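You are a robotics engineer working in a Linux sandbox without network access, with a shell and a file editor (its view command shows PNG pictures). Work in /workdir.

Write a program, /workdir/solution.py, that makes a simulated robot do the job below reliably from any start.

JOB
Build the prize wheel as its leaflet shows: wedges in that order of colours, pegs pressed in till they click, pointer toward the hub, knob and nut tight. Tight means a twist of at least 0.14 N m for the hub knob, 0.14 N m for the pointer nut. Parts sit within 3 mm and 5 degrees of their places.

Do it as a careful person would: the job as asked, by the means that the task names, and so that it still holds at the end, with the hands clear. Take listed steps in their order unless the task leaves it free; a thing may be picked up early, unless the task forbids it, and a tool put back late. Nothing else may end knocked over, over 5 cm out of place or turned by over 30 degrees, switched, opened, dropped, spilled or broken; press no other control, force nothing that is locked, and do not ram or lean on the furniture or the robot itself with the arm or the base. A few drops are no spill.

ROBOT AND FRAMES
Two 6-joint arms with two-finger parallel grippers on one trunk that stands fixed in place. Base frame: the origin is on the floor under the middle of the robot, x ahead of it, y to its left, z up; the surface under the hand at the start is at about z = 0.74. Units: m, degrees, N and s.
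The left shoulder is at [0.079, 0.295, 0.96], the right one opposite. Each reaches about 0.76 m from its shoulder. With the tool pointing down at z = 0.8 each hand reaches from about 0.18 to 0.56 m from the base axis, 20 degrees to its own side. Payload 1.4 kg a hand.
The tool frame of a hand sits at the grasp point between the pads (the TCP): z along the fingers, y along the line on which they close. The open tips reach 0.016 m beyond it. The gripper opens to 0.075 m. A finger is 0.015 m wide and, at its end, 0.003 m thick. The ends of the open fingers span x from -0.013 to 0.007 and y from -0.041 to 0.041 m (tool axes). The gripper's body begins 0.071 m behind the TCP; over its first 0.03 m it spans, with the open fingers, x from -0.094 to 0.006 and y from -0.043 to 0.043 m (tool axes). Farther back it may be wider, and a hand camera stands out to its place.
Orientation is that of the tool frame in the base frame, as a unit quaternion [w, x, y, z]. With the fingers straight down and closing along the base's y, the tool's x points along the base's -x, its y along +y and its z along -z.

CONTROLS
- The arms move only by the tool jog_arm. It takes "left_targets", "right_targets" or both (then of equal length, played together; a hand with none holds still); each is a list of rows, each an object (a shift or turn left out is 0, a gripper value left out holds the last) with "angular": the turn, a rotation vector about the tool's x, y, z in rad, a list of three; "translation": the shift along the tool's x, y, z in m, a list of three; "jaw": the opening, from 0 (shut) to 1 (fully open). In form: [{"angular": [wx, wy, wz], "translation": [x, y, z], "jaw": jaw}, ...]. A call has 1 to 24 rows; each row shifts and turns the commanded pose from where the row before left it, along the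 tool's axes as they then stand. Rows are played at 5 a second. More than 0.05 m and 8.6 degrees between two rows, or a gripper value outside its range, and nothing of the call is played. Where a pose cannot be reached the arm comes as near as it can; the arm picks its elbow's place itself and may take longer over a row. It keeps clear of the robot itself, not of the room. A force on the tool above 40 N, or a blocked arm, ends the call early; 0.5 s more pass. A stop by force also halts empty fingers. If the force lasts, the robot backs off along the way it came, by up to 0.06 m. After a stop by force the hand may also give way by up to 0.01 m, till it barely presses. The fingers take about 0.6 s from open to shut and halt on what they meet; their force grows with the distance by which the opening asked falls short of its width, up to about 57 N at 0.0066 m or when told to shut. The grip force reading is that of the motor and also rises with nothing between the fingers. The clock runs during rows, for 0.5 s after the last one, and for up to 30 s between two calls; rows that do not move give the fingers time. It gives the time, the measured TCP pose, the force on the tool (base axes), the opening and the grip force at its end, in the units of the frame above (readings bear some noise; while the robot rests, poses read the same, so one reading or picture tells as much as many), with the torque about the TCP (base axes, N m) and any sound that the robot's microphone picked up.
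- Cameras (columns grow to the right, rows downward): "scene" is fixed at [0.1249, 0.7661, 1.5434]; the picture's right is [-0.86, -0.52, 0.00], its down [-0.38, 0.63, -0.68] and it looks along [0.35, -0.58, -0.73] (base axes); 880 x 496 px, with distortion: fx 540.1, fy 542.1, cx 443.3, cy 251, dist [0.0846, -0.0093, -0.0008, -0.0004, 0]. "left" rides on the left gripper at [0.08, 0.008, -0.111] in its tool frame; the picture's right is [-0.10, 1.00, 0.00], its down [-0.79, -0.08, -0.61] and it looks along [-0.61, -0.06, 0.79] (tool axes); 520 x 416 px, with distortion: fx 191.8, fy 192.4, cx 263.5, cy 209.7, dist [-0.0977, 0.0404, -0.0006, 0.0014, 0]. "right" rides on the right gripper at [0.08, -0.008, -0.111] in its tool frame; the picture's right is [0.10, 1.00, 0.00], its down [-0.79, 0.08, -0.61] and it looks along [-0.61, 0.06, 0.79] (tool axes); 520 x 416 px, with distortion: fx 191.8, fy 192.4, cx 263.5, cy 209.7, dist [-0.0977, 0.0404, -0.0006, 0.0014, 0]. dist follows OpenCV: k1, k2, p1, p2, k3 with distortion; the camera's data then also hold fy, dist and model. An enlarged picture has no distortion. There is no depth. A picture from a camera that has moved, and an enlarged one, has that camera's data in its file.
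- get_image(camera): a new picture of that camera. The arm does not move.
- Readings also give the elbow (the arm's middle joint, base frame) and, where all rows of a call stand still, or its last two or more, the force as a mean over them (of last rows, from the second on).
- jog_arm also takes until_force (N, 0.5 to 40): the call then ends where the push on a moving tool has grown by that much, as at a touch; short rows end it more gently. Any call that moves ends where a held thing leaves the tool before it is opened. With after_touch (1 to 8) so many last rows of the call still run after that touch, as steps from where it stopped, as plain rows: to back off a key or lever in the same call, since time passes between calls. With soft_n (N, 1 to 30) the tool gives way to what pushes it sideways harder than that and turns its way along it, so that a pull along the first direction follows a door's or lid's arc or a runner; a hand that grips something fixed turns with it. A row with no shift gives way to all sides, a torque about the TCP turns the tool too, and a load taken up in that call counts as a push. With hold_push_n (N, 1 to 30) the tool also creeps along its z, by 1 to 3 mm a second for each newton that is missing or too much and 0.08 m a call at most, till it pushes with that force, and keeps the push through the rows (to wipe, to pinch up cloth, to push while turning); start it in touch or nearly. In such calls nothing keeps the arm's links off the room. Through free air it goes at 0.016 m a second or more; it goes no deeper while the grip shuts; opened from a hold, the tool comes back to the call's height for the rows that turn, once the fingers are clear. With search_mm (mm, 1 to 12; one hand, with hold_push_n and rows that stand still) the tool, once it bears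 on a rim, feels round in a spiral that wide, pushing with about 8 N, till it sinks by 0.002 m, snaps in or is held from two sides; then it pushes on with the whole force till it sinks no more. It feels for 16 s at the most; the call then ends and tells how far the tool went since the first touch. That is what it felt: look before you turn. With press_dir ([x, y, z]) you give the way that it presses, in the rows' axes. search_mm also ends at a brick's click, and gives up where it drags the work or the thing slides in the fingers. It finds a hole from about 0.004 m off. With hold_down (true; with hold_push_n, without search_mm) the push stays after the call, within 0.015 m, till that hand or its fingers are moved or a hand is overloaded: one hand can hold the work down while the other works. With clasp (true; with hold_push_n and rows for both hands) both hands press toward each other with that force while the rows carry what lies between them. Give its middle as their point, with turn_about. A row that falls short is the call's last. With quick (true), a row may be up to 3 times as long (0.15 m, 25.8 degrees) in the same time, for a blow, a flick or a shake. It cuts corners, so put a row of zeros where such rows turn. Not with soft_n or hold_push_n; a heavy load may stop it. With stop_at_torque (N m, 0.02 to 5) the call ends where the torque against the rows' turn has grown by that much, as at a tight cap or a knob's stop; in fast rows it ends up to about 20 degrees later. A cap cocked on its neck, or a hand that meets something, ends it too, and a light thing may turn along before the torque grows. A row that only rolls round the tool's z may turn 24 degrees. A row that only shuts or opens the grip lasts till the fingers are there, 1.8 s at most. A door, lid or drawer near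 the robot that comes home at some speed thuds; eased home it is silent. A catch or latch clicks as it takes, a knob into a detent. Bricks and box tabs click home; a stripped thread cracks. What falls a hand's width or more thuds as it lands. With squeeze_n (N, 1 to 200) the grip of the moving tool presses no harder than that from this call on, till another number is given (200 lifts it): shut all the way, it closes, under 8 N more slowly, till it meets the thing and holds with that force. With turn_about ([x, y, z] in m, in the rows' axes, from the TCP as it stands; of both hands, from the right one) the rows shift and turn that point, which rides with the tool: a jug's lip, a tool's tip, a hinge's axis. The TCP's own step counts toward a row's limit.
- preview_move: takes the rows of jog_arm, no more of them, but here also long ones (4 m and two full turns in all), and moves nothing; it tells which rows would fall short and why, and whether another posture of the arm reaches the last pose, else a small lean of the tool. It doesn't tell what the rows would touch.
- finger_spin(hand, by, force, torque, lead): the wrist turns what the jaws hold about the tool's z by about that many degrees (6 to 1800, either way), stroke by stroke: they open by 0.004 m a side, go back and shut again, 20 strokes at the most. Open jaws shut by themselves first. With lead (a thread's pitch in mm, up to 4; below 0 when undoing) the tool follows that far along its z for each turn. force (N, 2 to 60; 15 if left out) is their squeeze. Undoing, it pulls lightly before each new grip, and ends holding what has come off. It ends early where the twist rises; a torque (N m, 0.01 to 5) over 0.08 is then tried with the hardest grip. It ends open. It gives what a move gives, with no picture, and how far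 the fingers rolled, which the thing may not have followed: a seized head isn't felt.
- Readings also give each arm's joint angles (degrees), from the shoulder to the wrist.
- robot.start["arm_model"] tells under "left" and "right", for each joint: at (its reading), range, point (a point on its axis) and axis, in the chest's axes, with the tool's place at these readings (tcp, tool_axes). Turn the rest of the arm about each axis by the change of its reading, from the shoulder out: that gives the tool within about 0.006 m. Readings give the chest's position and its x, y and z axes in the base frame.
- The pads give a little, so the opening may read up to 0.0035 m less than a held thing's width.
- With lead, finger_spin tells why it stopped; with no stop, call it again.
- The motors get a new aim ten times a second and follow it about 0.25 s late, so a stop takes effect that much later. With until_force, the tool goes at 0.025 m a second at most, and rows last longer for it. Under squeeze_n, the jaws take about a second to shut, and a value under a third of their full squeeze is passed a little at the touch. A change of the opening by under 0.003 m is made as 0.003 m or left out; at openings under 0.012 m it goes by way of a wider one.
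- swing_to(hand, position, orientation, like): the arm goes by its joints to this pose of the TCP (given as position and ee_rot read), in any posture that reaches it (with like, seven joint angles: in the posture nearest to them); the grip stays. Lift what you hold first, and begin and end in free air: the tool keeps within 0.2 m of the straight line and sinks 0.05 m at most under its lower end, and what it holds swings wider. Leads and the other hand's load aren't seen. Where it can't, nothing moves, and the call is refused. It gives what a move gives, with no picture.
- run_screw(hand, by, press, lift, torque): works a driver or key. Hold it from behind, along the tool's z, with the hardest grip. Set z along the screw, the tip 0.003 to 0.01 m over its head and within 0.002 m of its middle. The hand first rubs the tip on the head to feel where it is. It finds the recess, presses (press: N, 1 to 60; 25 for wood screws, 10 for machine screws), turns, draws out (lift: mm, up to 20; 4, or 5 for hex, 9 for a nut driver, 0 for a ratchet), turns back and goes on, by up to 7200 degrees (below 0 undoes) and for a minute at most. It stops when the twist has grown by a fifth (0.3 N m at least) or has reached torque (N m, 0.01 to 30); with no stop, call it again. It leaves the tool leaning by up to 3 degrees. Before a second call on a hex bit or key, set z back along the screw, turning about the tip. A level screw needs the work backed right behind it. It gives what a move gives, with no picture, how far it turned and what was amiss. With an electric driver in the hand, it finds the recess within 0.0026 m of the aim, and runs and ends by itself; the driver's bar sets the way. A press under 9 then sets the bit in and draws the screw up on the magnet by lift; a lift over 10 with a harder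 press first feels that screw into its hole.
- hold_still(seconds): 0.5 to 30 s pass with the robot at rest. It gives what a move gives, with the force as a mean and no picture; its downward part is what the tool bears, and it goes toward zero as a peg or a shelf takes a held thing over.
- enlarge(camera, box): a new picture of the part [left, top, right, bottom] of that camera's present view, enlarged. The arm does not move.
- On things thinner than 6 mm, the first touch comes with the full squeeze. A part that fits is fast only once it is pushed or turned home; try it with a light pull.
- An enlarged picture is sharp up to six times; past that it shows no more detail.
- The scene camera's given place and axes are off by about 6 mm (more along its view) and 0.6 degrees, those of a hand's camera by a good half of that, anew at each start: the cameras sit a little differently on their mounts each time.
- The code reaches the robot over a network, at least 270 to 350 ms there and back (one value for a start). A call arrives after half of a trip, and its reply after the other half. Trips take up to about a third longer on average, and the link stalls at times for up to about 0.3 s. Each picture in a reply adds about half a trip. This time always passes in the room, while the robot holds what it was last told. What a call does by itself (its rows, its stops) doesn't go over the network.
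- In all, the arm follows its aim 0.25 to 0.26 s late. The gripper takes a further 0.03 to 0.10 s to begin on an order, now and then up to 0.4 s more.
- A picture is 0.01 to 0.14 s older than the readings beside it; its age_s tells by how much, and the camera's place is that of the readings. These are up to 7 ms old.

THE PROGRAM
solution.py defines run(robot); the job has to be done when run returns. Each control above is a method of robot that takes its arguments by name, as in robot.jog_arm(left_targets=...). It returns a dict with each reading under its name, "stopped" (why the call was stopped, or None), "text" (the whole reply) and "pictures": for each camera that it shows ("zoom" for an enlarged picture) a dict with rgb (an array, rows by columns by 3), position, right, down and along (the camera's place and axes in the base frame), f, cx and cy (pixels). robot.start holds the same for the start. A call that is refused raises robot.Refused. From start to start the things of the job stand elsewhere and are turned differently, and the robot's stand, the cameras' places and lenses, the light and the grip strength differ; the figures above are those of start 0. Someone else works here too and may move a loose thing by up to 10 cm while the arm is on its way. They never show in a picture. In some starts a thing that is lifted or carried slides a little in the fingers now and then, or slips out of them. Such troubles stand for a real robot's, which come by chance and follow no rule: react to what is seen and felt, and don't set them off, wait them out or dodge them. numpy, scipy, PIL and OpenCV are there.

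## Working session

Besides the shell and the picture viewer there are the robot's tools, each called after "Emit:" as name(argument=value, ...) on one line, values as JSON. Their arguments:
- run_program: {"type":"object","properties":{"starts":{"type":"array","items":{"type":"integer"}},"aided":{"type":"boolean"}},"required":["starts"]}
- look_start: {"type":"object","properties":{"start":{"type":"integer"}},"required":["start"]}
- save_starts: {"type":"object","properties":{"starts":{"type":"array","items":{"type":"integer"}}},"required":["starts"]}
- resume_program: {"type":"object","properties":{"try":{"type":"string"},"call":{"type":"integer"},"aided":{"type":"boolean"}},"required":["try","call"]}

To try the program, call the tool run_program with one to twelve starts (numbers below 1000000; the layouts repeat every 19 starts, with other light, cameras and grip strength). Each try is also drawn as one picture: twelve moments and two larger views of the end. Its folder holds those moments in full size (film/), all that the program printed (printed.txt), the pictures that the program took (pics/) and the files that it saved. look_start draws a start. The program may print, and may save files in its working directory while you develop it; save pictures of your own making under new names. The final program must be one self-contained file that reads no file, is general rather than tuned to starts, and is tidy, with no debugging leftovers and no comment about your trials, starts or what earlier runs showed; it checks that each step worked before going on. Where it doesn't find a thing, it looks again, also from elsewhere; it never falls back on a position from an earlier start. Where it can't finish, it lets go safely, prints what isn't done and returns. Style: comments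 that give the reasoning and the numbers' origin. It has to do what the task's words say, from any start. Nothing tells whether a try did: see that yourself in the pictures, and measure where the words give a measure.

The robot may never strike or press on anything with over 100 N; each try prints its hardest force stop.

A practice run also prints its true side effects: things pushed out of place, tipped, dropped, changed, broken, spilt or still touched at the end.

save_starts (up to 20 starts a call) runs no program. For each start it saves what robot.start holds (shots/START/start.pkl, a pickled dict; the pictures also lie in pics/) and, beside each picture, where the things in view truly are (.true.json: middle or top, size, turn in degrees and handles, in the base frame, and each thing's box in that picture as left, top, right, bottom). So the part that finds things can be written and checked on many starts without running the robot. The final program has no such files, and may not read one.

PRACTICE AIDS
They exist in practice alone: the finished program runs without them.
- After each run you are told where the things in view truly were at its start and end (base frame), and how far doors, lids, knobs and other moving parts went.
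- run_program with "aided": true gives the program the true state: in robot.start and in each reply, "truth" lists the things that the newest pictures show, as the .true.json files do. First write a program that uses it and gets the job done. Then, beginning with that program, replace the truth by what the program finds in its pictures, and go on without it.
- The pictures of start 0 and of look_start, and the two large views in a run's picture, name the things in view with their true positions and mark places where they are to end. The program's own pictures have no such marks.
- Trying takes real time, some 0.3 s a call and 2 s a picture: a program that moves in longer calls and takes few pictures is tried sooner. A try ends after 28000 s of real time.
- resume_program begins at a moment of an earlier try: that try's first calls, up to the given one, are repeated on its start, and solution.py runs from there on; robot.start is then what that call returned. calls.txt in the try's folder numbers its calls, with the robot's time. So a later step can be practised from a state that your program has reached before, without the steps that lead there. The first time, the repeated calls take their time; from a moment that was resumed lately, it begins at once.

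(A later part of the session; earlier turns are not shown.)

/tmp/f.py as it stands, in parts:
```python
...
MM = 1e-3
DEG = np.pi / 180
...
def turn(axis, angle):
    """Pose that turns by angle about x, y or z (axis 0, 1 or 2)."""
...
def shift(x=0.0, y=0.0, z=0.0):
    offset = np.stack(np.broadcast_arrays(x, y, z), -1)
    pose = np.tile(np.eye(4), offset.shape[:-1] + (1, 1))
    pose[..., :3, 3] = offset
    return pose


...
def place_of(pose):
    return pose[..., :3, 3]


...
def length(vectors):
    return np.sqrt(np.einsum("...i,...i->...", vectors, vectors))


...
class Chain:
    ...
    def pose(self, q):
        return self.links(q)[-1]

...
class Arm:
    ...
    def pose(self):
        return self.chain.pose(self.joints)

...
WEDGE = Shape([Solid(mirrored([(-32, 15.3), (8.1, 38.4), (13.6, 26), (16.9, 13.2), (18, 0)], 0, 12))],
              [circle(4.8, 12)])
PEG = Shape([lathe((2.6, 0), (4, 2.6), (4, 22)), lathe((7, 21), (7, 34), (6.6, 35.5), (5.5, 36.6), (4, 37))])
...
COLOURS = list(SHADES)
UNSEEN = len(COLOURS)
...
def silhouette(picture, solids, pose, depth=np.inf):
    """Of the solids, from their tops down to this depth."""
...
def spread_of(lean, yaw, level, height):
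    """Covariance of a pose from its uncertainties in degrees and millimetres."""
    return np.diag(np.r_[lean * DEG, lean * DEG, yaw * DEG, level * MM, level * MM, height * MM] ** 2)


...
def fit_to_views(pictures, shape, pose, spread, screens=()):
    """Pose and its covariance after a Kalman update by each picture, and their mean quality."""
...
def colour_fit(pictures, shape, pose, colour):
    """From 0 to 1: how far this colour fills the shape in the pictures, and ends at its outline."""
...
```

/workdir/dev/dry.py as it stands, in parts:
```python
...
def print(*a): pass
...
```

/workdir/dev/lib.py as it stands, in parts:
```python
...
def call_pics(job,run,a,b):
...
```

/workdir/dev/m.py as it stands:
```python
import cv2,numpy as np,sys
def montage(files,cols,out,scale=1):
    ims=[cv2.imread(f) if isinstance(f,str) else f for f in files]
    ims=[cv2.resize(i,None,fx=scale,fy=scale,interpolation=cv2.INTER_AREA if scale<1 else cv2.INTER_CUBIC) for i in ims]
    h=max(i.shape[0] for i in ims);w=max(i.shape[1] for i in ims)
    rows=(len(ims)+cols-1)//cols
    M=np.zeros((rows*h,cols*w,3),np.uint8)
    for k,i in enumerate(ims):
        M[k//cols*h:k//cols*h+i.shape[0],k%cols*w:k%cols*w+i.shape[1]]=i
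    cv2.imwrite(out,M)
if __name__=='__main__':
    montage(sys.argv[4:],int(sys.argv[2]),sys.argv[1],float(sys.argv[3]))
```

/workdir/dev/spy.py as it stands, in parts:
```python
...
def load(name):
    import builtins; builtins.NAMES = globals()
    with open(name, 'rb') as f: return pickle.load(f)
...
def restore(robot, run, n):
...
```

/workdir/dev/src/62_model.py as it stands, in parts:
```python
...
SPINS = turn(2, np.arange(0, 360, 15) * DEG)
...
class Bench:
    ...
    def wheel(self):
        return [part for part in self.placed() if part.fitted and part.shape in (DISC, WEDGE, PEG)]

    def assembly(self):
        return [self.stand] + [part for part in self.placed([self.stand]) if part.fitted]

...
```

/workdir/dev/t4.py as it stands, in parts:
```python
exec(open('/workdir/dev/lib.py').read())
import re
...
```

```bash
cd /workdir; cat dev/src/70_hands.py
```

```text
# ---------------------------------------------------------------------------------------------
# Looking, taking and putting
# ---------------------------------------------------------------------------------------------

HOVER = 45 * MM     # over a grip: near enough for a sharp look, and the open fingers hide nothing
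SQUEEZE = 35        # N
# A held part: its pose in tool axes, the gap, the arm's trim without it, and where it came from.
Load = collections.namedtuple("Load", "part pose width trim origin")


def flattened(pose, height):
    return upright(at_height(place_of(pose), height), yaw_of(pose))


def box_around(point, size):
    return point + size * np.array(list(itertools.product((-1, 1), repeat=3)))


class Hands:
    """Moves one arm at a time, while the other waits at its side."""

    def __init__(self, robot):
        self.arms = [Arm(robot, side) for side in SIDES]
        self.bench = Bench(self.arms)
        self.arm, self.load = self.arms[0], None
        self.shaken = False    # whether the hand is still where a mishap left it
        self.unsure = False    # whether the assembly has to be looked over before the work goes on

    def park(self):
        self.travel(self.arm.berth, FULL_GAP)

    def use(self, arm):
        if arm is not self.arm:
            self.park()
            self.arm = arm

    @property
    def load_skin(self):
        return self.load and carry(self.load.pose, skin(self.load.part.shape.solids, 8 * MM))

    def travel(self, goal, gap=None):
        """Straight up as far as needed, across by the joints, and straight down to the goal."""
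        arm, obstacles, load = self.arm, self.bench.obstacles(), self.load_skin
        for ease, floor in itertools.product((2, 1, 0), np.arange(0.04, 0.27, 0.02)):
            ends = [shift(z=max(floor - pose[2, 3], 0)) @ pose for pose in (arm.pose, goal)]
            up = arm.line(arm.pose, ends[0], 30 * MM)
            down = arm.line(goal, ends[1], 30 * MM)[::-1]
            across = arm.chain.pose(np.vstack([up[-1], arm.chain.steps(up[-1], down[0], 15 * MM)]))
            if obstacles.clears(across, max(arm.gap, gap or 0), ease, load).all():
                break
        else:
            raise Trouble("the hand has no free way")
        note('travel', arm.side, 'ease', ease, 'floor', floor, level=1 + (ease == 2))  # dev
        arm.sweep([*up, *down, arm.chain.joints(goal)], gap)
        arm.settle(goal, 10 * MM)

    def look_round(self, point, size, count=3):
        """Pictures of a place from several sides, as steep as the arm allows."""
        self.use(min(self.arms, key=lambda arm: apart(arm.chain.base, point) - 0.1 * (arm is self.arm)))
        arm, pictures = self.arm, []
        sides, slants = np.mgrid[-60:61:20, 5:66:10].reshape(2, -1) * DEG
        heading = np.arctan2(*(point - arm.chain.base)[1::-1])
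        # The fingers hide the middle of the view; it is free 15 degrees off the tool's axis.
        sight = np.array([-np.sin(15 * DEG), 0, np.cos(15 * DEG)])
        tools = (hand_pose(point, heading + sides, slants - 15 * DEG)
                 @ shift(*(-max(0.24, 2.2 * size) * sight - place_of(arm.mount()))))
        tools = np.vstack([shift(z=rise) @ tools for rise in (0.0, 0.04)])
        worth = np.exp(-strain(arm, tools, 0.0)) * self.bench.obstacles().clears(tools, FULL_GAP, 2)
        while len(pictures) < count and worth.max() > 0:
            tool = tools[worth.argmax()]
            self.travel(tool, FULL_GAP)
            pictures.append(arm.picture(point + size * np.array([[1, 0, 0], [-1, 0, 0], [0, 1, 0], [0, -1, 0]])))
            eyes = place_of(tools @ arm.mount())
            worth *= np.minimum(length(eyes - place_of(tool @ arm.mount())) / 0.15, 1) ** 2
        return pictures

    def screens(self, picture, but=()):
        """What may stand between the camera and the thing looked at."""
        things = [(part.shape, part.pose) for part in self.bench.placed(but)]
        things = [thing for thing in things if apart(place_of(thing[1]), place_of(picture.pose)) < 0.35]
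        if self.load and self.load.part not in but:
            things.append((self.load.part.shape, picture.tool @ self.load.pose))
        return [(picture.hand, picture.tool)] + things

    def spot(self, part, spread):
        """A close look at a part. Returns where it is seen, and how sure it is that this is the part."""
        middle = carry(part.pose, part.shape.corners).mean(0)
        picture = self.arm.picture(box_around(middle, 0.3 * part.shape.size + 6 * MM))
        screens = self.screens(picture, [part]) + [(FLOOR, part.footing)] * (not part.fitted)
        seen = observe(picture, part.shape, part.pose, spread, screens)
        # Seen at a glancing angle, colours pale; sharp edges then make up for that.
        merit = seen.quality * max(colour_fit([picture], part.shape, seen.pose, part.colour), 0.5)
        show(picture, 'spot ' + part.name, part.shape, part.pose, seen, merit)  # dev
        return seen.pose, merit

    def sight(self, parts, point, size, yaw):
        """A look round this point at parts of the assembly that move as one; yaw is their doubt in degrees."""
        bench = self.bench
        picture = self.arm.picture(box_around(point, size))
        pose, shape = flattened(parts[0].pose, bench.height_of(parts[0])), joined(parts)
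        seen = observe(picture, shape, pose, spread_of(0.25, yaw, 2, 0.6), self.screens(picture, parts))
        show(picture, 'sight ' + parts[0].name, shape, parts[0].pose, seen, 0)  # dev
        if seen.quality < 0.28:
            raise Trouble(f"the {parts[0].name} is not where it was")
        bench.move_on_axle(parts, seen.pose)

    def opening(self, tool, width, part):
        """How wide the fingers may open round the part, with the tool there."""
        wide, narrow = opened(width, OPENINGS)
        return wide if self.bench.obstacles([part]).clears(tool, wide, 1) else narrow

    def reach_for(self, part, tool, gap):
        """Down from above until the open fingers are round the part."""
        arm = self.arm
        top = carry(part.pose, part.shape.corners)[:, 2].max()
        tips = carry(tool, hand_shape(0).corners)[:, 2].min()
        over = shift(z=np.clip(top - tips + 5 * MM, 0, HOVER)) @ tool
        arm.glide(over, 12 * MM, jaw=gap)
        arm.settle(over, 1.5 * MM)
        arm.glide(tool, 5 * MM)
        note('reach', part.name, (place_of(arm.pose) - place_of(tool)) / MM)  # dev
        if length(place_of(arm.pose) - place_of(tool)) > 2.2 * MM:
            arm.settle(tool, 1.5 * MM)
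        if length(place_of(arm.pose) - place_of(tool)) > 4 * MM:
            raise Trouble(f"the fingers did not get round the {part.name}")

    def close_on(self, part, width, squeeze=SQUEEZE):
        self.arm.grip(0.0, squeeze)
        note('gap', self.arm.gap / MM, 'of', width / MM, level=1 + (squeeze < 20))  # dev
        # The pads give by up to 3.5 mm.
        if not -4.5 * MM < self.arm.gap - width < 2 * MM:
            raise Trouble(f"the fingers did not close on the {part.name}")

    def take(self, part, grip):
        arm, gap = self.arm, self.opening(part.pose @ grip.approach, grip.span, part)
        self.travel(shift(z=HOVER) @ part.pose @ grip.approach, gap)
        pose, merit = self.spot(part, spread_of(0.5, 0.3 / max(part.shape.size, 0.05), 2.5, 0.8))
        if merit < 0.3:
            part.lose()
            raise Trouble(f"the {part.name} is not where it was")
        part.lay(pose)
        if arm.slack(arm.chain.joints(part.pose @ grip.approach)) < 2 * DEG:
            raise Trouble(f"the {part.name} lies too far off for this grip")
        self.reach_for(part, part.pose @ grip.approach, gap)
        self.close_on(part, grip.width)
        # The fingers have centred the part between them and turned it square to them.
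        part.pose = part.pose @ grip.approach @ inverse(grip.hold)
        held = inverse(arm.pose) @ part.pose
        held = shift(y=inverse(grip.hold)[1, 3] - held[1, 3]) @ held
        self.load, part.pose = Load(part, held, arm.gap, arm.trim, part.pose), None
        self.draw_in()

    def draw_in(self):
        """No part is raised high at the table's edge, for what fell to the floor would be out of reach."""
        arm, inside, place = self.arm, self.bench.inside, place_of(self.load.origin)
        steps = np.mgrid[-90:91:30, -90:91:30, 40:81:20].reshape(3, -1).T * MM
        gain = np.minimum(inside[cell_of(place + steps)], 0.11) - inside[cell_of(place)]
        worth = gain - 0.2 * apart(steps, np.zeros(2)) - 0.4 * steps[:, 2]
        obstacles, load = self.bench.obstacles(), self.load_skin
        for step in steps[np.argsort(-worth)[:np.sum(worth > 0)]]:
            over, goal = shift(z=step[2]) @ arm.pose, shift(*step) @ arm.pose
            way = arm.line(over, goal, 25 * MM)
            if np.isfinite(strain(arm, goal)) and obstacles.clears(arm.chain.pose(way), arm.gap, 2, load).all():
                note('draw in', inside[cell_of(place)] / MM, step / MM)  # dev
                return arm.sweep([*arm.line(arm.pose, over, 25 * MM), *way])

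    def check_load(self):
        """Looks how the part sits in the fingers."""
        arm, (part, held, width, *_) = self.arm, self.load
        if arm.gap < width - 4 * MM:
            raise Trouble(f"the {part.name} slipped out of the fingers")
        picture = arm.picture(carry(arm.pose @ held, 1.15 * part.shape.corners - 0.15 * part.shape.corners.mean(0)))
        # Between the pads it can slide and swing, but hardly move along their closing line.
        axes = np.kron(np.eye(2), picture.tool[:3, :3])
        firm, loose = (axes @ np.diag(np.r_[np.multiply(turns, DEG), np.multiply(shifts, MM)] ** 2) @ axes.T
                       for turns, shifts in (((1, 2, 2), (0.8, 0.8, 0.8)), ((2, 7, 4), (3.5, 1.2, 3.5))))
        hand = [(picture.hand, picture.tool)]
        seen = observe(picture, part.shape, picture.tool @ held, firm, hand)
        show(picture, 'held ' + part.name, part.shape, picture.tool @ held, seen, 0)  # dev
        for _ in range(3):
            other = observe(picture, part.shape, seen.pose, loose, hand)
            if other.quality < seen.quality + 0.05:
                break
            seen = other
            show(picture, 'SLID ' + part.name, part.shape, picture.tool @ held, seen, 0)  # dev
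        if seen.quality < 0.4:
            raise Trouble(f"the {part.name} has shifted in the fingers")
        self.load = self.load._replace(pose=inverse(picture.tool) @ seen.pose)
        arm.tip = place_of(self.load.pose)
        note('  change in tool axes', difference(self.load.pose, held)[:3] / DEG, difference(self.load.pose, held)[3:] / MM, 'gap', arm.gap / MM)  # dev

    def height_over(self, goal):
        """How far the held part still is above this pose."""
        return (self.arm.pose @ self.load.pose)[2, 3] - goal[2, 3]

    def lower(self, goal, most=6):
        """Down to the goal in steps so short that the soft arm cannot push hard; where the part
        sticks, with up to so many newtons more. Returns the height that is left."""
        arm, tool, push = self.arm, goal @ inverse(self.load.pose), 0.0
        left = self.height_over(goal)
        while push <= most and left > 1.2 * MM:
            before = left
            arm.glide(shift(z=max(before - 16 * MM, -0.5 * MM * most)) @ tool, 5 * MM, push)
            left = self.height_over(goal)
            note('lower', before / MM, '->', left / MM, 'push', push, (place_of(arm.pose @ self.load.pose) - place_of(goal))[:2] / MM, arm.force[2])  # dev
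            if before - left < min(5 * MM, 0.5 * before):
                push += 3
        return left

    def let_go(self, pose):
        """Leaves the held part at this pose and draws the hand up."""
        arm, load = self.arm, self.load
        self.load, load.part.pose, arm.tip, arm.trim = None, pose, np.zeros(3), load.trim
        arm.grip(self.opening(arm.pose, load.width + 2 * MM, load.part))
        arm.glide(shift(z=HOVER) @ arm.pose)

    def put_down(self, goal):
        self.travel(shift(z=20 * MM) @ goal @ inverse(self.load.pose))
        self.check_load()
        self.lower(goal)
        part = self.load.part
        self.let_go(shift(*(place_of(self.arm.pose @ self.load.pose) - place_of(goal))[:2]) @ goal)
        part.rest = min(part.rests, key=lambda rest: abs(rest.pose[2, 2] - goal[2, 2]))
        part.pose = flattened(part.footing, 0.0) @ part.rest.pose

    def withdraw(self):
        """After a mishap the hand rises clear, and what it still holds goes back where it came from."""
        arm, load = self.arm, self.load
        arm.send([arm.aim(arm.joints)] * 3)    # time for the fingers to shut, if they are empty
        if load and arm.gap < load.width - 4 * MM:
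            load.part.lose(place_of(arm.pose))
            self.load, arm.trim = None, load.trim
        if not self.load:
            arm.tip = np.zeros(3)
            arm.grip(arm.gap + 8 * MM)
        arm.glide(shift(z=HOVER) @ arm.pose)
        if self.load:
            self.travel(shift(z=30 * MM) @ load.origin @ inverse(load.pose))
            self.lower(load.origin, 3)
            self.let_go(load.origin)
        self.shaken = False

    def slide(self, parts, handle, hold, width, path):
        """Leads the first of these parts through these poses, with the tool at hold in its axes."""
        arm, part = self.arm, parts[0]
        gap = opened(width, OPENINGS[1] if part.fitted else OPENINGS[0])
        self.reach_for(handle, part.pose @ hold, gap)
        self.close_on(handle, width)
        held = inverse(arm.pose) @ part.pose
        for pose in path:
            arm.glide(pose @ hold, 8 * MM)
        # The drag bends the soft arm; so much farther it has to aim.
        arm.glide(nudged(pose @ hold, difference(pose @ hold, arm.pose)), 5 * MM)
        note('slid', difference(arm.pose @ held, path[-1]) * 1000)  # dev
        self.bench.move_on_axle(parts, flattened(arm.pose @ held, part.pose[2, 3]))
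        arm.grip(gap)
        arm.glide(shift(z=HOVER + 0.01) @ arm.pose)

    def shoulder_line(self, tool):
        """Joint angles at this pose, and the turn of the shoulder alone that lowers the load by a metre.

        However the shoulder jerks, the load then keeps to a known arc, and is not pushed aside.
        """
        q = self.arm.chain.joints(tool)
        return q, np.eye(6)[1] / -self.arm.chain.jacobian(q, place_of(tool @ self.load.pose))[5, 1]

    def probe(self, goal, entry, enough):
        """Tries to slip the held part onto its shaft or into its hole, which begins entry above the goal."""
        arm = self.arm
        q, per_metre = self.shoulder_line(shift(z=entry - 1 * MM) @ goal @ inverse(self.load.pose))
        start = arm.chain.pose(q - 7 * MM * per_metre)
        arm.glide(start)
        arm.settle(start, 0.8 * MM, -arm.chain.jacobian(q, place_of(start @ self.load.pose))[3:] @ per_metre)
        start = arm.spare_heading(arm.chain.joints(start)[None])[0]
        # Friction takes up to 11 mm of the command; what is left pushes with 7 N at the most.
        for depths in ((8, 10, 12, 14, 16), (18, 19), (21, 22), (24, 25), (27, 28)):
            arm.send([arm.aim(start + depth * MM * per_metre) for depth in depths])
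            sunk = entry - self.height_over(goal)
            note('probe sunk', sunk / MM, (place_of(arm.pose @ self.load.pose) - place_of(goal))[:2] / MM, arm.force)  # dev
            if sunk > 4 * MM:
                break
        return sunk > enough

    def comes_up(self):
        """Whether the held part follows a pull of some 3 N, which is half the weight of the stand."""
        arm, height = self.arm, self.arm.pose[2, 3]
        q, per_metre = self.shoulder_line(arm.pose)
        arm.send([arm.aim(q - rise * MM * per_metre) for rise in (0, 4, 7, 9, 11, 13, 13)])
        note('pull rise', (arm.pose[2, 3] - height) / MM, arm.force)  # dev
        return arm.pose[2, 3] - height > 3.5 * MM
```

```bash
cd /workdir; cat > /tmp/s.py <<'E'
import glob,re,collections,numpy as np
ins=[];sp=[];seat=[]
for run in sorted(glob.glob('/workdir/runs/0[45]*')):
    try: L=open(run+'/log.txt').read().split('\n')
    except: continue
    groups=collections.defaultdict(list)
    for l in L:
        m=re.match(r'#(\d+) inspect (peg \d) ([\d.]+) ([\d.]+)',l)
        if m: groups[m[1],m[2]].append((float(m[3]),float(m[4])))
    for k,v in groups.items():
        if len(v)%3==1: ins.append((*v[0],run[-11:],k))
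        if len(v)>=3: seat+=[(*x,run[-11:],k) for x in v[len(v)%3:]]
ins.sort(key=lambda x:x[1])
print(len(ins),len(seat))
for x in ins[:25]: print('ins',x)
print(np.percentile([x[0] for x in ins],[1,5,25,50]))
seat.sort(key=lambda x:-x[0])
for x in seat[:40]: print('seat',x)
E
python3 /tmp/s.py
```

```text
1169 111
ins (0.2, 0.09, '045_start26', ('1005', 'peg 4'))
ins (0.44, 0.15, '045_start25', ('1043', 'peg 1'))
ins (0.54, 0.17, '048_start40', ('1100', 'peg 2'))
ins (0.32, 0.17, '052_start68', ('1412', 'peg 1'))
ins (0.28, 0.18, '052_start59', ('506', 'peg 2'))
ins (0.47, 0.19, '047_start37', ('1073', 'peg 3'))
ins (0.51, 0.2, '044_start21', ('1129', 'peg 2'))
ins (0.51, 0.2, '051_start45', ('1038', 'peg 2'))
ins (0.49, 0.2, '052_start56', ('1138', 'peg 3'))
ins (0.58, 0.22, '052_start59', ('1166', 'peg 2'))
ins (0.52, 0.24, '045_start47', ('1152', 'peg 2'))
ins (0.65, 0.24, '047_start36', ('1360', 'peg 1'))
ins (0.55, 0.24, '051_start46', ('1136', 'peg 6'))
ins (0.62, 0.24, '051_start51', ('1253', 'peg 2'))
ins (0.53, 0.24, '051_start53', ('1035', 'peg 6'))
ins (0.54, 0.25, '051_start44', ('1054', 'peg 5'))
ins (0.5, 0.26, '045_start26', ('971', 'peg 6'))
ins (0.61, 0.26, '048_start40', ('1365', 'peg 2'))
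ins (0.6, 0.27, '045_start25', ('1322', 'peg 1'))
ins (0.37, 0.28, '044_start23', ('556', 'peg 6'))
ins (0.5, 0.28, '045_start27', ('1098', 'peg 1'))
ins (0.54, 0.28, '045_start49', ('1265', 'peg 5'))
ins (0.6, 0.28, '052_start55', ('1512', 'peg 5'))
ins (0.45, 0.29, '045_start49', ('1048', 'peg 5'))
ins (0.55, 0.29, '047_start35', ('1149', 'peg 1'))
[0.44 0.6  0.87 0.92]
seat (0.9, 0.83, '052_start59', ('506', 'peg 2'))
seat (0.83, 0.73, '045_start47', ('640', 'peg 2'))
seat (0.82, 0.72, '044_start23', ('556', 'peg 6'))
seat (0.79, 0.69, '044_start23', ('556', 'peg 6'))
seat (0.79, 0.62, '051_start41', ('410', 'peg 4'))
seat (0.79, 0.63, '051_start41', ('410', 'peg 4'))
seat (0.78, 0.62, '051_start41', ('410', 'peg 4'))
seat (0.75, 0.69, '052_start59', ('506', 'peg 2'))
seat (0.72, 0.48, '052_start57', ('1026', 'peg 5'))
seat (0.71, 0.47, '052_start57', ('1026', 'peg 5'))
seat (0.71, 0.47, '052_start57', ('1160', 'peg 5'))
seat (0.7, 0.47, '052_start57', ('1026', 'peg 5'))
seat (0.7, 0.45, '052_start57', ('1160', 'peg 5'))
seat (0.7, 0.48, '052_start57', ('1340', 'peg 5'))
seat (0.7, 0.47, '052_start57', ('1340', 'peg 5'))
seat (0.69, 0.47, '052_start57', ('907', 'peg 5'))
seat (0.68, 0.46, '052_start57', ('1340', 'peg 5'))
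seat (0.67, 0.45, '052_start57', ('907', 'peg 5'))
seat (0.63, 0.4, '052_start57', ('1361', 'peg 5'))
seat (0.62, 0.4, '052_start57', ('1361', 'peg 5'))
seat (0.61, 0.38, '052_start57', ('1480', 'peg 5'))
seat (0.6, 0.38, '052_start57', ('1361', 'peg 5'))
seat (0.6, 0.38, '052_start57', ('1480', 'peg 5'))
seat (0.59, 0.37, '052_start57', ('1480', 'peg 5'))
seat (0.57, 0.35, '052_start57', ('599', 'peg 5'))
seat (0.55, 0.34, '052_start57', ('599', 'peg 5'))
seat (0.55, 0.34, '052_start57', ('599', 'peg 5'))
seat (0.53, 0.37, '052_start57', ('907', 'peg 5'))
seat (0.48, 0.41, '045_start47', ('640', 'peg 2'))
seat (0.34, 0.16, '044_start23', ('556', 'peg 6'))
seat (0.32, 0.09, '052_start57', ('1160', 'peg 5'))
seat (0.3, 0.17, '045_start47', ('640', 'peg 2'))
seat (0.3, 0.07, '046_start34', ('648', 'peg 3'))
seat (0.29, 0.1, '052_start57', ('599', 'peg 5'))
seat (0.29, 0.16, '052_start59', ('506', 'peg 2'))
seat (0.28, 0.12, '044_start23', ('556', 'peg 6'))
seat (0.27, 0.07, '045_start47', ('640', 'peg 2'))
seat (0.27, 0.0, '046_start34', ('788', 'peg 6'))
seat (0.27, 0.04, '051_start41', ('410', 'peg 4'))
seat (0.26, 0.03, '044_start23', ('556', 'peg 6'))
```

```bash
cd /workdir; cat > /tmp/b.py <<'E'
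exec(open('/workdir/dev/lib.py').read())
import re,os
note=lambda *a,**k:None
def colour2(pictures, shape, pose, colour):
    counts = np.zeros((2, 2))
    for picture in pictures:
        mask = silhouette(picture, shape.solids, pose)
        top = silhouette(picture, shape.solids[1:], pose, 4*MM)
        reach = int(2 * MM * picture.focal[0] / length(place_of(pose) - place_of(picture.pose))) + 1
        near, far = (cv2.dilate(mask, np.ones((3, 3)), iterations=k * reach) for k in (1, 2))
        for count, zone in zip(counts, (top > 0, far > near)):
            labels = picture.labels[zone]
            count += (labels == COLOURS.index(colour)).sum(), (labels != UNSEEN).sum()
    inside, outside = counts[:, 0] / np.maximum(counts[:, 1], 1)
    return inside * (1 - outside)
out=[]
runs=sorted(glob.glob('/workdir/runs/05[12]*'))[int(sys.argv[1])::2]
for r in runs:
    run=os.path.basename(r);L=open(r+'/log.txt').read().split('\n')
    revs=sorted({int(l.split()[0][1:]) for l in L if ' inspect ' in l and ('wedge' in l)})
    cks=sorted(int(f[:-4]) for f in os.listdir(r+'/ck'))
    for n in revs:
        k=[c for c in cks if c>=n]
        if not k: continue
        job=restore(R,run,k[0]); b=job.bench
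        if not all(p.fitted for p in b.parts.values() if p.shape is WEDGE) or b.parts['collar'].fitted: continue
        prev=max(c for c in cks if c<n)
        P=call_pics(job,run,prev+1,n)[:3]
        if not P: continue
        seats=[b.disc.pose@turn(2,j*60*DEG)@shift(62*MM,0,0) for j in range(6)]
        pegs=[p for p in b.wheel() if p.shape is PEG]
        z=b.seats(b.parts['peg 1'])[0]
        free=z[::len(SPINS)] if len(pegs)<6 else []
        for s in free:
            scr=[(o.shape,o.pose) for o in b.assembly()]
            for h,lean in [(0,3),(10,5),(14,14)]:
                seen,_,q=fit_to_views(P,PEG,shift(z=h*MM)@s,spread_of(lean,4,2,2.5),scr)
                out.append((0,q,colour_fit(P,PEG,seen,'white'),colour2(P,PEG,seen,'white'),run,n,h))
        for p in pegs:
            scr=[(o.shape,o.pose) for o in b.assembly() if o is not p]
            seen,_,q=fit_to_views(P,PEG,p.pose,spread_of(3,4,2,3),scr)
            out.append((1,q,colour_fit(P,PEG,seen,'white'),colour2(P,PEG,seen,'white'),run,n,p.name))
    pickle.dump(out,open(f'/tmp/b{sys.argv[1]}.pkl','wb'))
E
export OMP_NUM_THREADS=1; (timeout 560 python3 /tmp/b.py 0 > /tmp/b0.log 2>&1 &) ; timeout 560 python3 /tmp/b.py 1; sleep 5; cat /tmp/b0.log | tail -3
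cat > /tmp/c.py <<'E'
import pickle,numpy as np
O=pickle.load(open('/tmp/b0.pkl','rb'))+pickle.load(open('/tmp/b1.pkl','rb'))
N=[o for o in O if not o[0]];T=[o for o in O if o[0]]
print(len(N),len(T))
f=lambda o:'%d q%.2f c%.2f top%.2f %s %s %s'%o
for name,key in (('q',lambda o:o[1]),('q*c',lambda o:o[1]*o[2]),('q*top',lambda o:o[1]*o[3])):
    print(name)
    for o in sorted(N,key=key)[::-1][:14]: print('  ',f(o),'%.2f'%key(o))
    for o in sorted(T,key=key)[:6]: print('  ',f(o),'%.2f'%key(o))
E
python3 /tmp/c.py
```

```text
    return (self.free_holes(PEG)[:, None] @ shift(z=PEG_SEAT) @ SPINS).reshape(-1, 4, 4), PEG_ENTRY
            ~~~~~~~~~~~~~~~~~~~~~~~~~~~~~~^~~~~~~~~~~~~~~~~~~
ValueError: matmul: Input operand 1 has a mismatch in its core dimension 0, with gufunc signature (n?,k),(k,m?)->(n?,m?) (size 4 is different from 1)Traceback (most recent call last):
  File "/tmp/b.py", line 32, in <module>
    z=b.seats(b.parts['peg 1'])[0]
      ~~~~~~~^^^^^^^^^^^^^^^^^^
  File "/workdir/dev/src/62_model.py", line 90, in seats
    return (self.free_holes(PEG)[:, None] @ shift(z=PEG_SEAT) @ SPINS).reshape(-1, 4, 4), PEG_ENTRY
            ~~~~~~~~~~~~~~~~~~~~~~~~~~~~~~^~~~~~~~~~~~~~~~~~~
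ValueError: matmul: Input operand 1 has a mismatch in its core dimension 0, with gufunc signature (n?,k),(k,m?)->(n?,m?) (size 4 is different from 1)
Traceback (most recent call last):
  File "/tmp/c.py", line 2, in <module>
    O=pickle.load(open('/tmp/b0.pkl','rb'))+pickle.load(open('/tmp/b1.pkl','rb'))
                  ~~~~^^^^^^^^^^^^^^^^^^^^
FileNotFoundError: [Errno 2] No such file or directory: '/tmp/b0.pkl'
```

```bash
cd /workdir; sed -i "s/z=b.seats(b.parts\['peg 1'\])\[0\]/z=b.seats(b.parts['peg 1'])[0] if len(pegs)<6 else None/" /tmp/b.py
export OMP_NUM_THREADS=1; (timeout 560 python3 /tmp/b.py 0 > /tmp/b0.log 2>&1 &) ; timeout 560 python3 /tmp/b.py 1; sleep 15; cat /tmp/b0.log | tail -3; python3 /tmp/c.py
```

```text
528 244
q
   0 q0.71 c0.67 top0.90 052_start57 1026 10 0.71
   0 q0.70 c0.66 top0.87 052_start57 1160 10 0.70
   0 q0.70 c0.67 top0.88 052_start57 1026 14 0.70
   0 q0.70 c0.68 top0.91 052_start57 1340 10 0.70
   0 q0.69 c0.68 top0.90 052_start57 1340 14 0.69
   0 q0.69 c0.67 top0.93 052_start57 1026 0 0.69
   0 q0.69 c0.67 top0.91 052_start57 907 10 0.69
   0 q0.68 c0.67 top0.89 052_start57 907 14 0.68
   0 q0.68 c0.66 top0.90 052_start57 1160 0 0.68
   0 q0.67 c0.67 top0.93 052_start57 907 0 0.67
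   0 q0.67 c0.68 top0.93 052_start57 1340 0 0.67
   0 q0.63 c0.64 top0.93 052_start57 1361 10 0.63
   0 q0.61 c0.63 top0.93 052_start57 1480 10 0.61
   0 q0.60 c0.64 top0.92 052_start57 1480 14 0.60
   1 q0.58 c0.78 top0.89 052_start58 485 peg 4 0.58
   1 q0.58 c0.55 top0.89 051_start48 710 peg 6 0.58
   1 q0.59 c0.79 top0.89 052_start57 1480 peg 2 0.59
   1 q0.60 c0.84 top0.95 052_start58 669 peg 2 0.60
   1 q0.60 c0.52 top0.86 052_start56 753 peg 6 0.60
   1 q0.61 c0.78 top0.86 052_start55 663 peg 3 0.61
q*c
   0 q0.70 c0.68 top0.91 052_start57 1340 10 0.47
   0 q0.71 c0.67 top0.90 052_start57 1026 10 0.47
   0 q0.70 c0.67 top0.88 052_start57 1026 14 0.47
   0 q0.69 c0.68 top0.90 052_start57 1340 14 0.47
   0 q0.69 c0.67 top0.91 052_start57 907 10 0.46
   0 q0.70 c0.66 top0.87 052_start57 1160 10 0.46
   0 q0.69 c0.67 top0.93 052_start57 1026 0 0.46
   0 q0.68 c0.67 top0.89 052_start57 907 14 0.46
   0 q0.67 c0.68 top0.93 052_start57 1340 0 0.45
   0 q0.67 c0.67 top0.93 052_start57 907 0 0.45
   0 q0.68 c0.66 top0.90 052_start57 1160 0 0.45
   0 q0.63 c0.64 top0.93 052_start57 1361 10 0.40
   0 q0.61 c0.63 top0.93 052_start57 1480 10 0.39
   0 q0.60 c0.64 top0.92 052_start57 1480 14 0.38
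   1 q0.60 c0.52 top0.86 052_start56 753 peg 6 0.32
   1 q0.58 c0.55 top0.89 051_start48 710 peg 6 0.32
   1 q0.61 c0.64 top0.83 051_start41 687 peg 6 0.39
   1 q0.65 c0.68 top0.87 051_start41 507 peg 5 0.44
   1 q0.58 c0.78 top0.89 052_start58 485 peg 4 0.45
   1 q0.76 c0.60 top0.86 052_start57 907 peg 3 0.46
q*top
   0 q0.69 c0.67 top0.93 052_start57 1026 0 0.64
   0 q0.71 c0.67 top0.90 052_start57 1026 10 0.64
   0 q0.70 c0.68 top0.91 052_start57 1340 10 0.63
   0 q0.69 c0.67 top0.91 052_start57 907 10 0.63
   0 q0.69 c0.68 top0.90 052_start57 1340 14 0.63
   0 q0.67 c0.68 top0.93 052_start57 1340 0 0.62
   0 q0.67 c0.67 top0.93 052_start57 907 0 0.62
   0 q0.70 c0.67 top0.88 052_start57 1026 14 0.62
   0 q0.68 c0.67 top0.89 052_start57 907 14 0.61
   0 q0.70 c0.66 top0.87 052_start57 1160 10 0.61
   0 q0.68 c0.66 top0.90 052_start57 1160 0 0.61
   0 q0.63 c0.64 top0.93 052_start57 1361 10 0.58
   0 q0.61 c0.63 top0.93 052_start57 1480 10 0.57
   0 q0.60 c0.63 top0.93 052_start57 1361 0 0.56
   1 q0.61 c0.64 top0.83 051_start41 687 peg 6 0.51
   1 q0.60 c0.52 top0.86 052_start56 753 peg 6 0.52
   1 q0.58 c0.78 top0.89 052_start58 485 peg 4 0.52
   1 q0.58 c0.55 top0.89 051_start48 710 peg 6 0.52
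   1 q0.61 c0.78 top0.86 052_start55 663 peg 3 0.52
   1 q0.61 c0.79 top0.86 052_start57 1361 peg 2 0.52
```

```bash
cd /workdir; cat dev/src/62_model.py; sed -n 1,139p dev/src/44_kinds.py | tail -75
```

```text
# ---------------------------------------------------------------------------------------------
# The state of the work
# ---------------------------------------------------------------------------------------------

# The leaflet's steps, in their order.
STEPS = [["stand"], ["bearing"], ["disc"], [colour + " wedge" for colour in WEDGE_COLOURS],
         [f"peg {k + 1}" for k in range(6)], ["collar"], ["knob"], ["post"], ["pointer"], ["nut"]]
HOLE_RADIUS = 62 * MM
SPINS = turn(2, np.arange(0, 360, 15) * DEG)
# Where each part sits on the stand, and how far above that it slips onto its shaft or into its hole.
SEATS = {"bearing": (0, 20.8, 63.7), "disc": (0, 32.8, 51.7), "collar": (0, 64.8, 19.7), "knob": (0, 74.8, 9.7),
         "post": (ROD_X, 20.3, 79.7), "pointer": (ROD_X, 80.3, 19.7), "nut": (ROD_X, 90.3, 9.7)}
WEDGE_SEAT, WEDGE_ENTRY, PEG_SEAT, PEG_ENTRY = 12 * MM, 12 * MM, 3 * MM, 21 * MM    # over the disc's underside
PEG_PROUD = 8.5 * MM    # a peg drops only until its tip meets the narrow hole in the disc


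class Bench:
    """Where everything is believed to be."""

    def __init__(self, arms):
        self.arms, self.parts = arms, kit()
        self.stand, self.disc = self.parts["stand"], self.parts["disc"]
        self.inside, self.fixtures = None, np.zeros(MAP_SIZE, np.float32)
        self.floor = 0.0

    def placed(self, but=()):
        return [part for part in self.parts.values() if part.pose is not None and part not in but]

    def lost(self):
        return [part for part in self.parts.values() if part.pose is None]

    def due(self):
        """The parts that are left of the first step that is not done."""
        left = ([self.parts[name] for name in step if not self.parts[name].done] for step in STEPS)
        return next(filter(None, left), [])

    def obstacles(self, but=()):
        filling = self.disc.fitted and not self.parts["collar"].fitted
        guard = plan_of(ROD_GUARD, self.stand.pose) if filling else 0.0
        return Obstacles(np.maximum(self.fixtures, guard), self.placed(but))

    def room(self, obstacles):
        """For each cell, how far it is to the next thing or to the table's edge."""
        free = scipy.ndimage.distance_transform_edt(obstacles.heights == 0) * CELL
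        return np.minimum(free, self.inside - 10 * MM)

    def shelf(self, height):
        """The cells within reach where a part or the rack has a top about this high."""
        tops = [plan_of(part.shape, part.pose) for part in self.placed()]
        tops.append(RACK_TOP * np.isclose(self.fixtures, RACK_TOP + 1 * MM))
        near = np.min([apart(CELLS, arm.chain.base) for arm in self.arms], axis=0) < 0.7
        return near & (np.abs(np.array(tops) - height) < 2.5 * MM).any(0)

    def wheel(self):
        return [part for part in self.placed() if part.fitted and part.shape in (DISC, WEDGE, PEG)]

    def assembly(self):
        return [self.stand] + [part for part in self.placed([self.stand]) if part.fitted]

    def height_of(self, part):
        """Of the stand, or of the disc on it, as first measured from many sides."""
        return self.floor + (SEATS["disc"][1] * MM if part is self.disc else 0.0)

    def move_together(self, parts, pose):
        """Puts the first of these parts at pose, and the others with it."""
        change = pose @ inverse(parts[0].pose)
        for part in parts:
            part.pose = change @ part.pose

    def fixed(self):
        return [part for part in self.assembly() if part not in self.wheel()]

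    def move_on_axle(self, parts, pose):
        """The wheel and the stand turn each by itself, but share the axle."""
        self.move_together(parts, pose)
        for group in (self.wheel(), self.fixed()):
            if group and group[0] is not parts[0]:
                self.move_together(group, shift(*(place_of(pose) - place_of(group[0].pose))[:2]) @ group[0].pose)

    def seats(self, part):
        """The poses in which the part is where it belongs, and its way down to them."""
        if part.shape is WEDGE:
            first = next((other for other in self.wheel() if other.shape is WEDGE), None)
            if first is None:
                return self.free_holes(WEDGE) @ shift(z=WEDGE_SEAT), WEDGE_ENTRY
            onward = WEDGE_COLOURS.index(part.colour) - WEDGE_COLOURS.index(first.colour)
            slot = np.rint(yaw_of(inverse(self.disc.pose) @ first.pose) / (60 * DEG)) + onward
            return (self.disc.pose @ turn(2, slot * 60 * DEG) @ shift(HOLE_RADIUS, 0, WEDGE_SEAT))[None], WEDGE_ENTRY
        if part.shape is PEG:
            return (self.free_holes(PEG)[:, None] @ shift(z=PEG_SEAT) @ SPINS).reshape(-1, 4, 4), PEG_ENTRY
        x, z, entry = np.array(SEATS[part.name]) * MM
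        # The pointer's tip is on its -x, where the hub is; the disc may have any turn.
        return self.stand.pose @ shift(x, 0, z) @ (SPINS[:1] if part.shape is POINTER else SPINS), entry

    def seat_under(self, part):
        """Of a wedge or peg that is on the wheel."""
        slot = np.rint(np.arctan2(*place_of(inverse(self.disc.pose) @ part.pose)[1::-1]) / (60 * DEG))
        seat = self.disc.pose @ turn(2, slot * 60 * DEG) @ shift(HOLE_RADIUS)
        if part.shape is WEDGE:
            return seat @ shift(z=WEDGE_SEAT)
        return seat @ shift(z=PEG_SEAT) @ turn(2, yaw_of(inverse(seat) @ part.pose))

    def free_holes(self, shape):
        holes = self.disc.pose @ turn(2, np.arange(6) * 60 * DEG) @ shift(HOLE_RADIUS)
        filled = [place_of(part.pose) for part in self.wheel() if part.shape is shape]
        return np.array([hole for hole in holes if all(apart(place_of(hole), f) > 0.02 for f in filled)])

    def pick_cost(self, part, obstacles):
        firm, rough = (grip_costs(self.arms, obstacles, grips, part.pose[None]).min()
                       for grips in (part.rest.firm, part.rest.rough))
        return min(firm, rough + ROUGH_COST)

    def seat_costs(self, part, obstacles):
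        """The grip_costs of getting the part into each of its seats."""
        goals, entry = self.seats(part)
        if part.shape in (KNOB, NUT):
            return stroke_costs(self.arms, obstacles, part.rest.firm, goals, entry + 0.02)
        if part.shape is PEG:
            pressing = grip_costs(self.arms, obstacles, PEG_HEAD, goals[::len(SPINS)]).min((0, 2))
            return (grip_costs(self.arms, obstacles, part.rest.firm, shift(z=PEG_PROUD + 1 * MM) @ goals, 0.03)
                    + 0.5 * np.repeat(pressing, len(SPINS))[:, None])
        return grip_costs(self.arms, obstacles, part.rest.firm, goals, entry + 0.02)

    def detour(self, part, finish, reserved=0.0, limit=np.inf):
        """A move to a spot on the table. finish: the costs, by arm and firm grip, of what is to follow."""
        if part.rest.hanging:    # it would not stand on the table
            return NO_LEG
        around, obstacles = self.obstacles([part]), Obstacles(np.maximum(self.fixtures, reserved), self.placed([part]))
        spots, best = free_spots(self.arms, self.room(obstacles), part, part.rest.pose), NO_LEG
        for rough in (False, True):
            best = best_of([best, by_way_of_spot(self.arms, around, obstacles, spots, part, rough,
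                                                 finish.min(1, keepdims=True), min(best.cost, limit))])
        return best

    def plan(self, parts):
        """The next move that brings one of these parts nearer to its seat."""
        legs, costs = [], []
        for part in parts:
            obstacles, firm = self.obstacles([part]), part.rest.firm
            start = grip_costs(self.arms, obstacles, firm, part.pose[None])
            if part.rest.toppled:    # as it is round, its first grip stands for all
                goals, prices = free_spots(self.arms, self.room(obstacles), part, part.tipped_over)
                first = Grips(firm.tools[:1], firm.widths[:1])
                finish = grip_costs(self.arms, obstacles, first, goals) + prices[:, None]
            else:
                goals, finish = self.seats(part)[0], self.seat_costs(part, obstacles)
            side, goal, grip = cheapest(start + finish)
            goal = goals[goal] @ firm.tools[0] @ inverse(firm.tools[grip]) if part.rest.toppled else goals[goal]
            legs.append(Leg((start + finish).min(), part, self.arms[side], grip_of(firm, firm, grip), goal,
                            not part.rest.toppled))
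            costs.append((start.min() + finish.min() + REGRIP_COST, finish))
        for part, (bound, finish) in zip(parts, costs):
            limit = best_of(legs).cost
            if np.isfinite(finish.min()) and (bound < limit or limit > finish.min() + REGRIP_COST + ROUGH_COST):
                legs.append(self.detour(part, finish, limit=limit))
        return best_of(legs)

    def handier_turn(self, part):
        """The turn of the wheel that makes an awkward seat on it easy to get at; else 0."""
        home, angles, costs = self.disc.pose, np.array(sorted(range(-150, 181, 30), key=abs)) * DEG, []
        for angle in angles:
            price = bool(angle) * (1.2 + abs(angle) / np.pi)
            if price < min(costs, default=np.inf) - 1:
                self.move_together(self.wheel(), home @ turn(2, angle))
                costs.append(self.seat_costs(part, self.obstacles([part])).min() + price)
        self.move_together(self.wheel(), home)
        note('turn costs', np.array(costs))  # dev
        return angles[np.argmin(costs)]

    def choose_site(self, stuck):
        """A pose for the stand where knob and nut can be turned from straight above, the table it
        needs on the way and there, and the parts that lie on that; the stuck ones have to stay."""
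        home, loose = self.stand.pose, self.placed([self.stand])
        corners = carry(home, mirrored(STAND_PLATE, 0) * MM)
        edge = along_lines(corners, np.roll(corners, 1, 0), 4 * MM)[0]
        moves = at_height(np.mgrid[-0.24:0.01:0.01, -0.12:0.125:0.01].reshape(2, -1).T, 0.0)
        sites = upright(moves) @ home
        cost = np.zeros(len(sites))
        for name in ("knob", "nut"):
            x, z, _ = np.array(SEATS[name]) * MM
            cost += stroke_costs(self.arms, None, TURNING, sites @ shift(x, 0, z)).min((0, 2))
        cost += 8 * np.maximum(np.max([apart(place_of(sites), arm.chain.base) for arm in self.arms], 0) - 0.5, 0)
        swept = edge + moves[:, None, None] * np.linspace(0, 1, 25)[:, None, None]
        cost[(grown(self.fixtures, 6 * MM)[cell_of(swept[:, 2:])] > 0).any((1, 2))] = np.inf
        cost[self.inside[cell_of(swept[:, -1])].min(1) < 6 * MM] = np.inf
        cost += np.maximum(1 - self.inside[cell_of(place_of(sites))] / 0.16, 0)    # room for what drops off the wheel
        in_way = []
        for part in loose:
            away = scipy.ndimage.distance_transform_edt(plan_of(part.shape, part.pose) == 0) * CELL
            near = away[cell_of(swept)].min(2)
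            in_way.append((near[:, 2:].min(1) < 7 * MM) | (near[:, -1] < 14 * MM)
                          | (away[cell_of(place_of(sites))] < 0.09))
            cost[in_way[-1]] += np.inf if part in stuck else 0.3 + 5 * part.shape.size
        k = cost.argmin()
        if np.isinf(cost[k]):
            raise Trouble("there is no place for the stand within reach")
        # The way there and the finished wheel are kept free.
        reserved = np.max([plan_of(STAND, upright(moves[k] * share) @ home) for share in np.linspace(0, 1, 9)], 0)
        reserved = np.maximum(np.minimum(reserved, 0.02), plan_of(FINISHED, sites[k]))
        blocking = [part for part, blocks in zip(loose, in_way) if blocks[k]]
        for part in loose:    # what the wheel would shut in has to go too
            if part not in blocking + stuck:
                others = self.placed([part, self.stand, self.disc, *blocking])
                wheel = plan_of(STAND if part.shape in (BEARING, DISC) else FINISHED, sites[k])
                then = self.pick_cost(part, Obstacles(np.maximum(self.fixtures, wheel), others))
                if then > 3 and then > self.pick_cost(part, Obstacles(self.fixtures, others)) + 2:
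                    blocking.append(part)
        return sites[k], reserved, blocking

    def plan_aside(self, part, site, reserved):
        """A move that gets the part out of the way, to where it is handy for the stand at this site."""
        # What matters of its seat is about where it is and which way up.
        goals = site @ shift(ROD_X * MM * (part.name in ("post", "pointer", "nut")), 0, 0.06) @ SPINS
        finish = grip_costs(self.arms, None, part.rest.firm, goals[:1] if part.shape is POINTER else goals)
        return self.detour(part, np.minimum(finish, 12), reserved)

    def plan_access(self, part, site, reserved):
        """A move that takes a neighbour away from where the hand has to be to take this part."""
        loose, grips = self.placed([part, *self.assembly()]), part.rest.rough
        costs = grip_costs(self.arms, self.obstacles([part, *loose]), grips, part.pose[None]).min((0, 1))
        usable = np.nonzero(np.isfinite(costs))[0]
        tools, widths = part.pose @ grips.tools[usable], grips.widths[usable]
        blocks = np.array([crowding(Obstacles(0 * self.fixtures, [other]), tools, widths, usable >= 0) == np.inf
                           for other in loose]).reshape(len(loose), len(usable))
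        for k in np.argsort(costs[usable] + 5 * blocks.sum(0))[:6]:
            hand = Shape(hand_shape(round(opened(widths[k], OPENINGS[0]) / MM)).solids + HAND_BACK)
            lane = np.maximum(reserved, np.minimum(plan_of(hand, tools[k]), 1 * MM))
            leg = best_of(self.plan_aside(other, site, lane) for other in itertools.compress(loose, blocks[:, k]))
            if leg.part:
                return leg
        return NO_LEG
        went missing asks for that much; and for more at a place where it has been missed before."""
        missed = sum(apart(place, place_of(pose)) < 10 * MM for place in self.lost_at)
        return (0.5 if self.lost_at and not self.sought else 0.4) + 0.1 * missed

    @property
    def done(self):
        return self.fitted and (self.fast or self.shape not in (PEG, KNOB, NUT))

    @property
    def footing(self):
        """The upright frame on the floor under it."""
        up = self.rest.pose[2, :3]
        # A round part on its side may have rolled; that makes no difference.
        spin = 0.0 if self.rest.upright else np.arctan2(*self.pose[2, 1::-1]) - np.arctan2(up[1], up[0])
        frame = self.pose @ turn(2, spin) @ inverse(self.rest.pose)
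        return upright(place_of(frame), yaw_of(frame))

    @property
    def tipped_over(self):
        """How it lies when its first firm grip has turned it over, with it and the fingers just off the table."""
        lie, finger = turn(1, -min(TIP_OVER, lean_of(self.rest.pose))) @ self.rest.pose, hand_shape(0).solids[0]
        corners = np.vstack([self.shape.corners, carry(self.rest.firm.tools[0], finger.corners)])
        return shift(z=2.5 * MM - carry(lie, corners)[:, 2].min()) @ lie

    def lay(self, pose):
        """Takes this pose, without the small errors that would have it lean or sink into the table."""
        self.pose = pose
        square = self.footing @ self.rest.pose
        if square[:3, 2] @ pose[:3, 2] > np.cos(3 * DEG):
            self.pose = shift(z=-min(self.footing[2, 3], 0.0)) @ square


# From the leaflet's view from above, anticlockwise, beginning under the pointer.
WEDGE_COLOURS = ("red", "yellow", "blue", "orange", "green", "purple")
# A peg in its hole. At these tilts the soft wrist stands straight over the fingertips.
PEG_HEAD = grips_at([(0, 0, 26, 14, AROUND)], (9, 15))
TURNING = grips_at([(0, 0, 10, 29, AROUND)], (0,))    # stands for knob and nut where only the reach counts
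RACK_TOP = 18 * MM    # the wooden bar for the pegs, whose holes are 14.5 mm deep


def kit():
    """The parts, with the ways in which each can lie on the table, the usual one first."""

    def round_grip(tip, width):
        return Rest([(0, 0, tip, width, AROUND)])

    def on_side(width, middle, top):
        low = width / 2 - 7
        spare = [(0, 0, low, width, ALONG), (top / 2 - middle, 0, low, top, ACROSS)]
        return Rest([(0, 0, low, width, (0,))], lying(width / 2, middle), spare, TIPPING)

    def on_head(width, top):
        return Rest([(0, 0, 2.5, width, AROUND)], shift(z=top * MM) @ turn(1, np.pi), tilts=TIPPING)

    # A wedge is taken between its inner edge and its arc, or between a side and the far corner.
    wedge = [Rest([(-7, 0, 4.5, 50, ACROSS), (-8.5, -9.6, 2.5, 66.6, (30, 210)),
                   (-8.5, 9.6, 2.5, 66.6, (150, 330))])]
    peg = [Rest([(10.5, 0, 2, 14, ALONG)], lying(7, 18.5), [(-7, 0, 2, 8, ALONG), (0, 0, 2, 37, ACROSS)]),
           Rest([(0, 0, 10, 14, AROUND)], shift(z=-14.5 * MM), tilts=(0, 15, 30)), on_head(14, 37)]
    on_neck = Rest([(0, 0, 9, 29, (0,))], lying(16, 18, 62), [(0, 0, 9, 29, ALONG)], TIPPING)
    knob = [round_grip(11, 29), on_side(29, 18, 28.5), on_head(29, 28.5), on_neck]
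    post = [round_grip(42, 21),
            Rest([(16, 0, 3, 21, ALONG)], lying(10.5, 30), [(-16, 0, 3, 21, ALONG), (0, 0, 3, 60, ACROSS)])]
    pointer = [Rest([(-4, 0, 2.5, 16.2, ALONG)], spare_bites=[(-20, 0, 2.5, 60, ACROSS)])]
    parts = [Part("stand", STAND, "navy", 360 * DEG, [round_grip(42, 10)]),
             Part("bearing", BEARING, "white", 0, [round_grip(2.5, 32), on_side(32, 6, 12)]),
             Part("disc", DISC, "white", 60 * DEG, [round_grip(19, 28)])]
    parts += [Part(colour + " wedge", WEDGE, colour, 360 * DEG, wedge) for colour in WEDGE_COLOURS]
    parts += [Part(f"peg {k + 1}", PEG, "white", 0, peg) for k in range(6)]
    parts += [Part("collar", COLLAR, "yellow", 0, [round_grip(2.5, 24), on_side(24, 5, 10)]),
              Part("knob", KNOB, "red", 0, knob),
              Part("post", POST, "black", 0, post),
              Part("pointer", POINTER, "red", 360 * DEG, pointer),
              Part("nut", NUT, "black", 0, [round_grip(7, 21), on_side(21, 13, 19.5), on_head(21, 19.5)])]
    return {part.name: part for part in parts}
```

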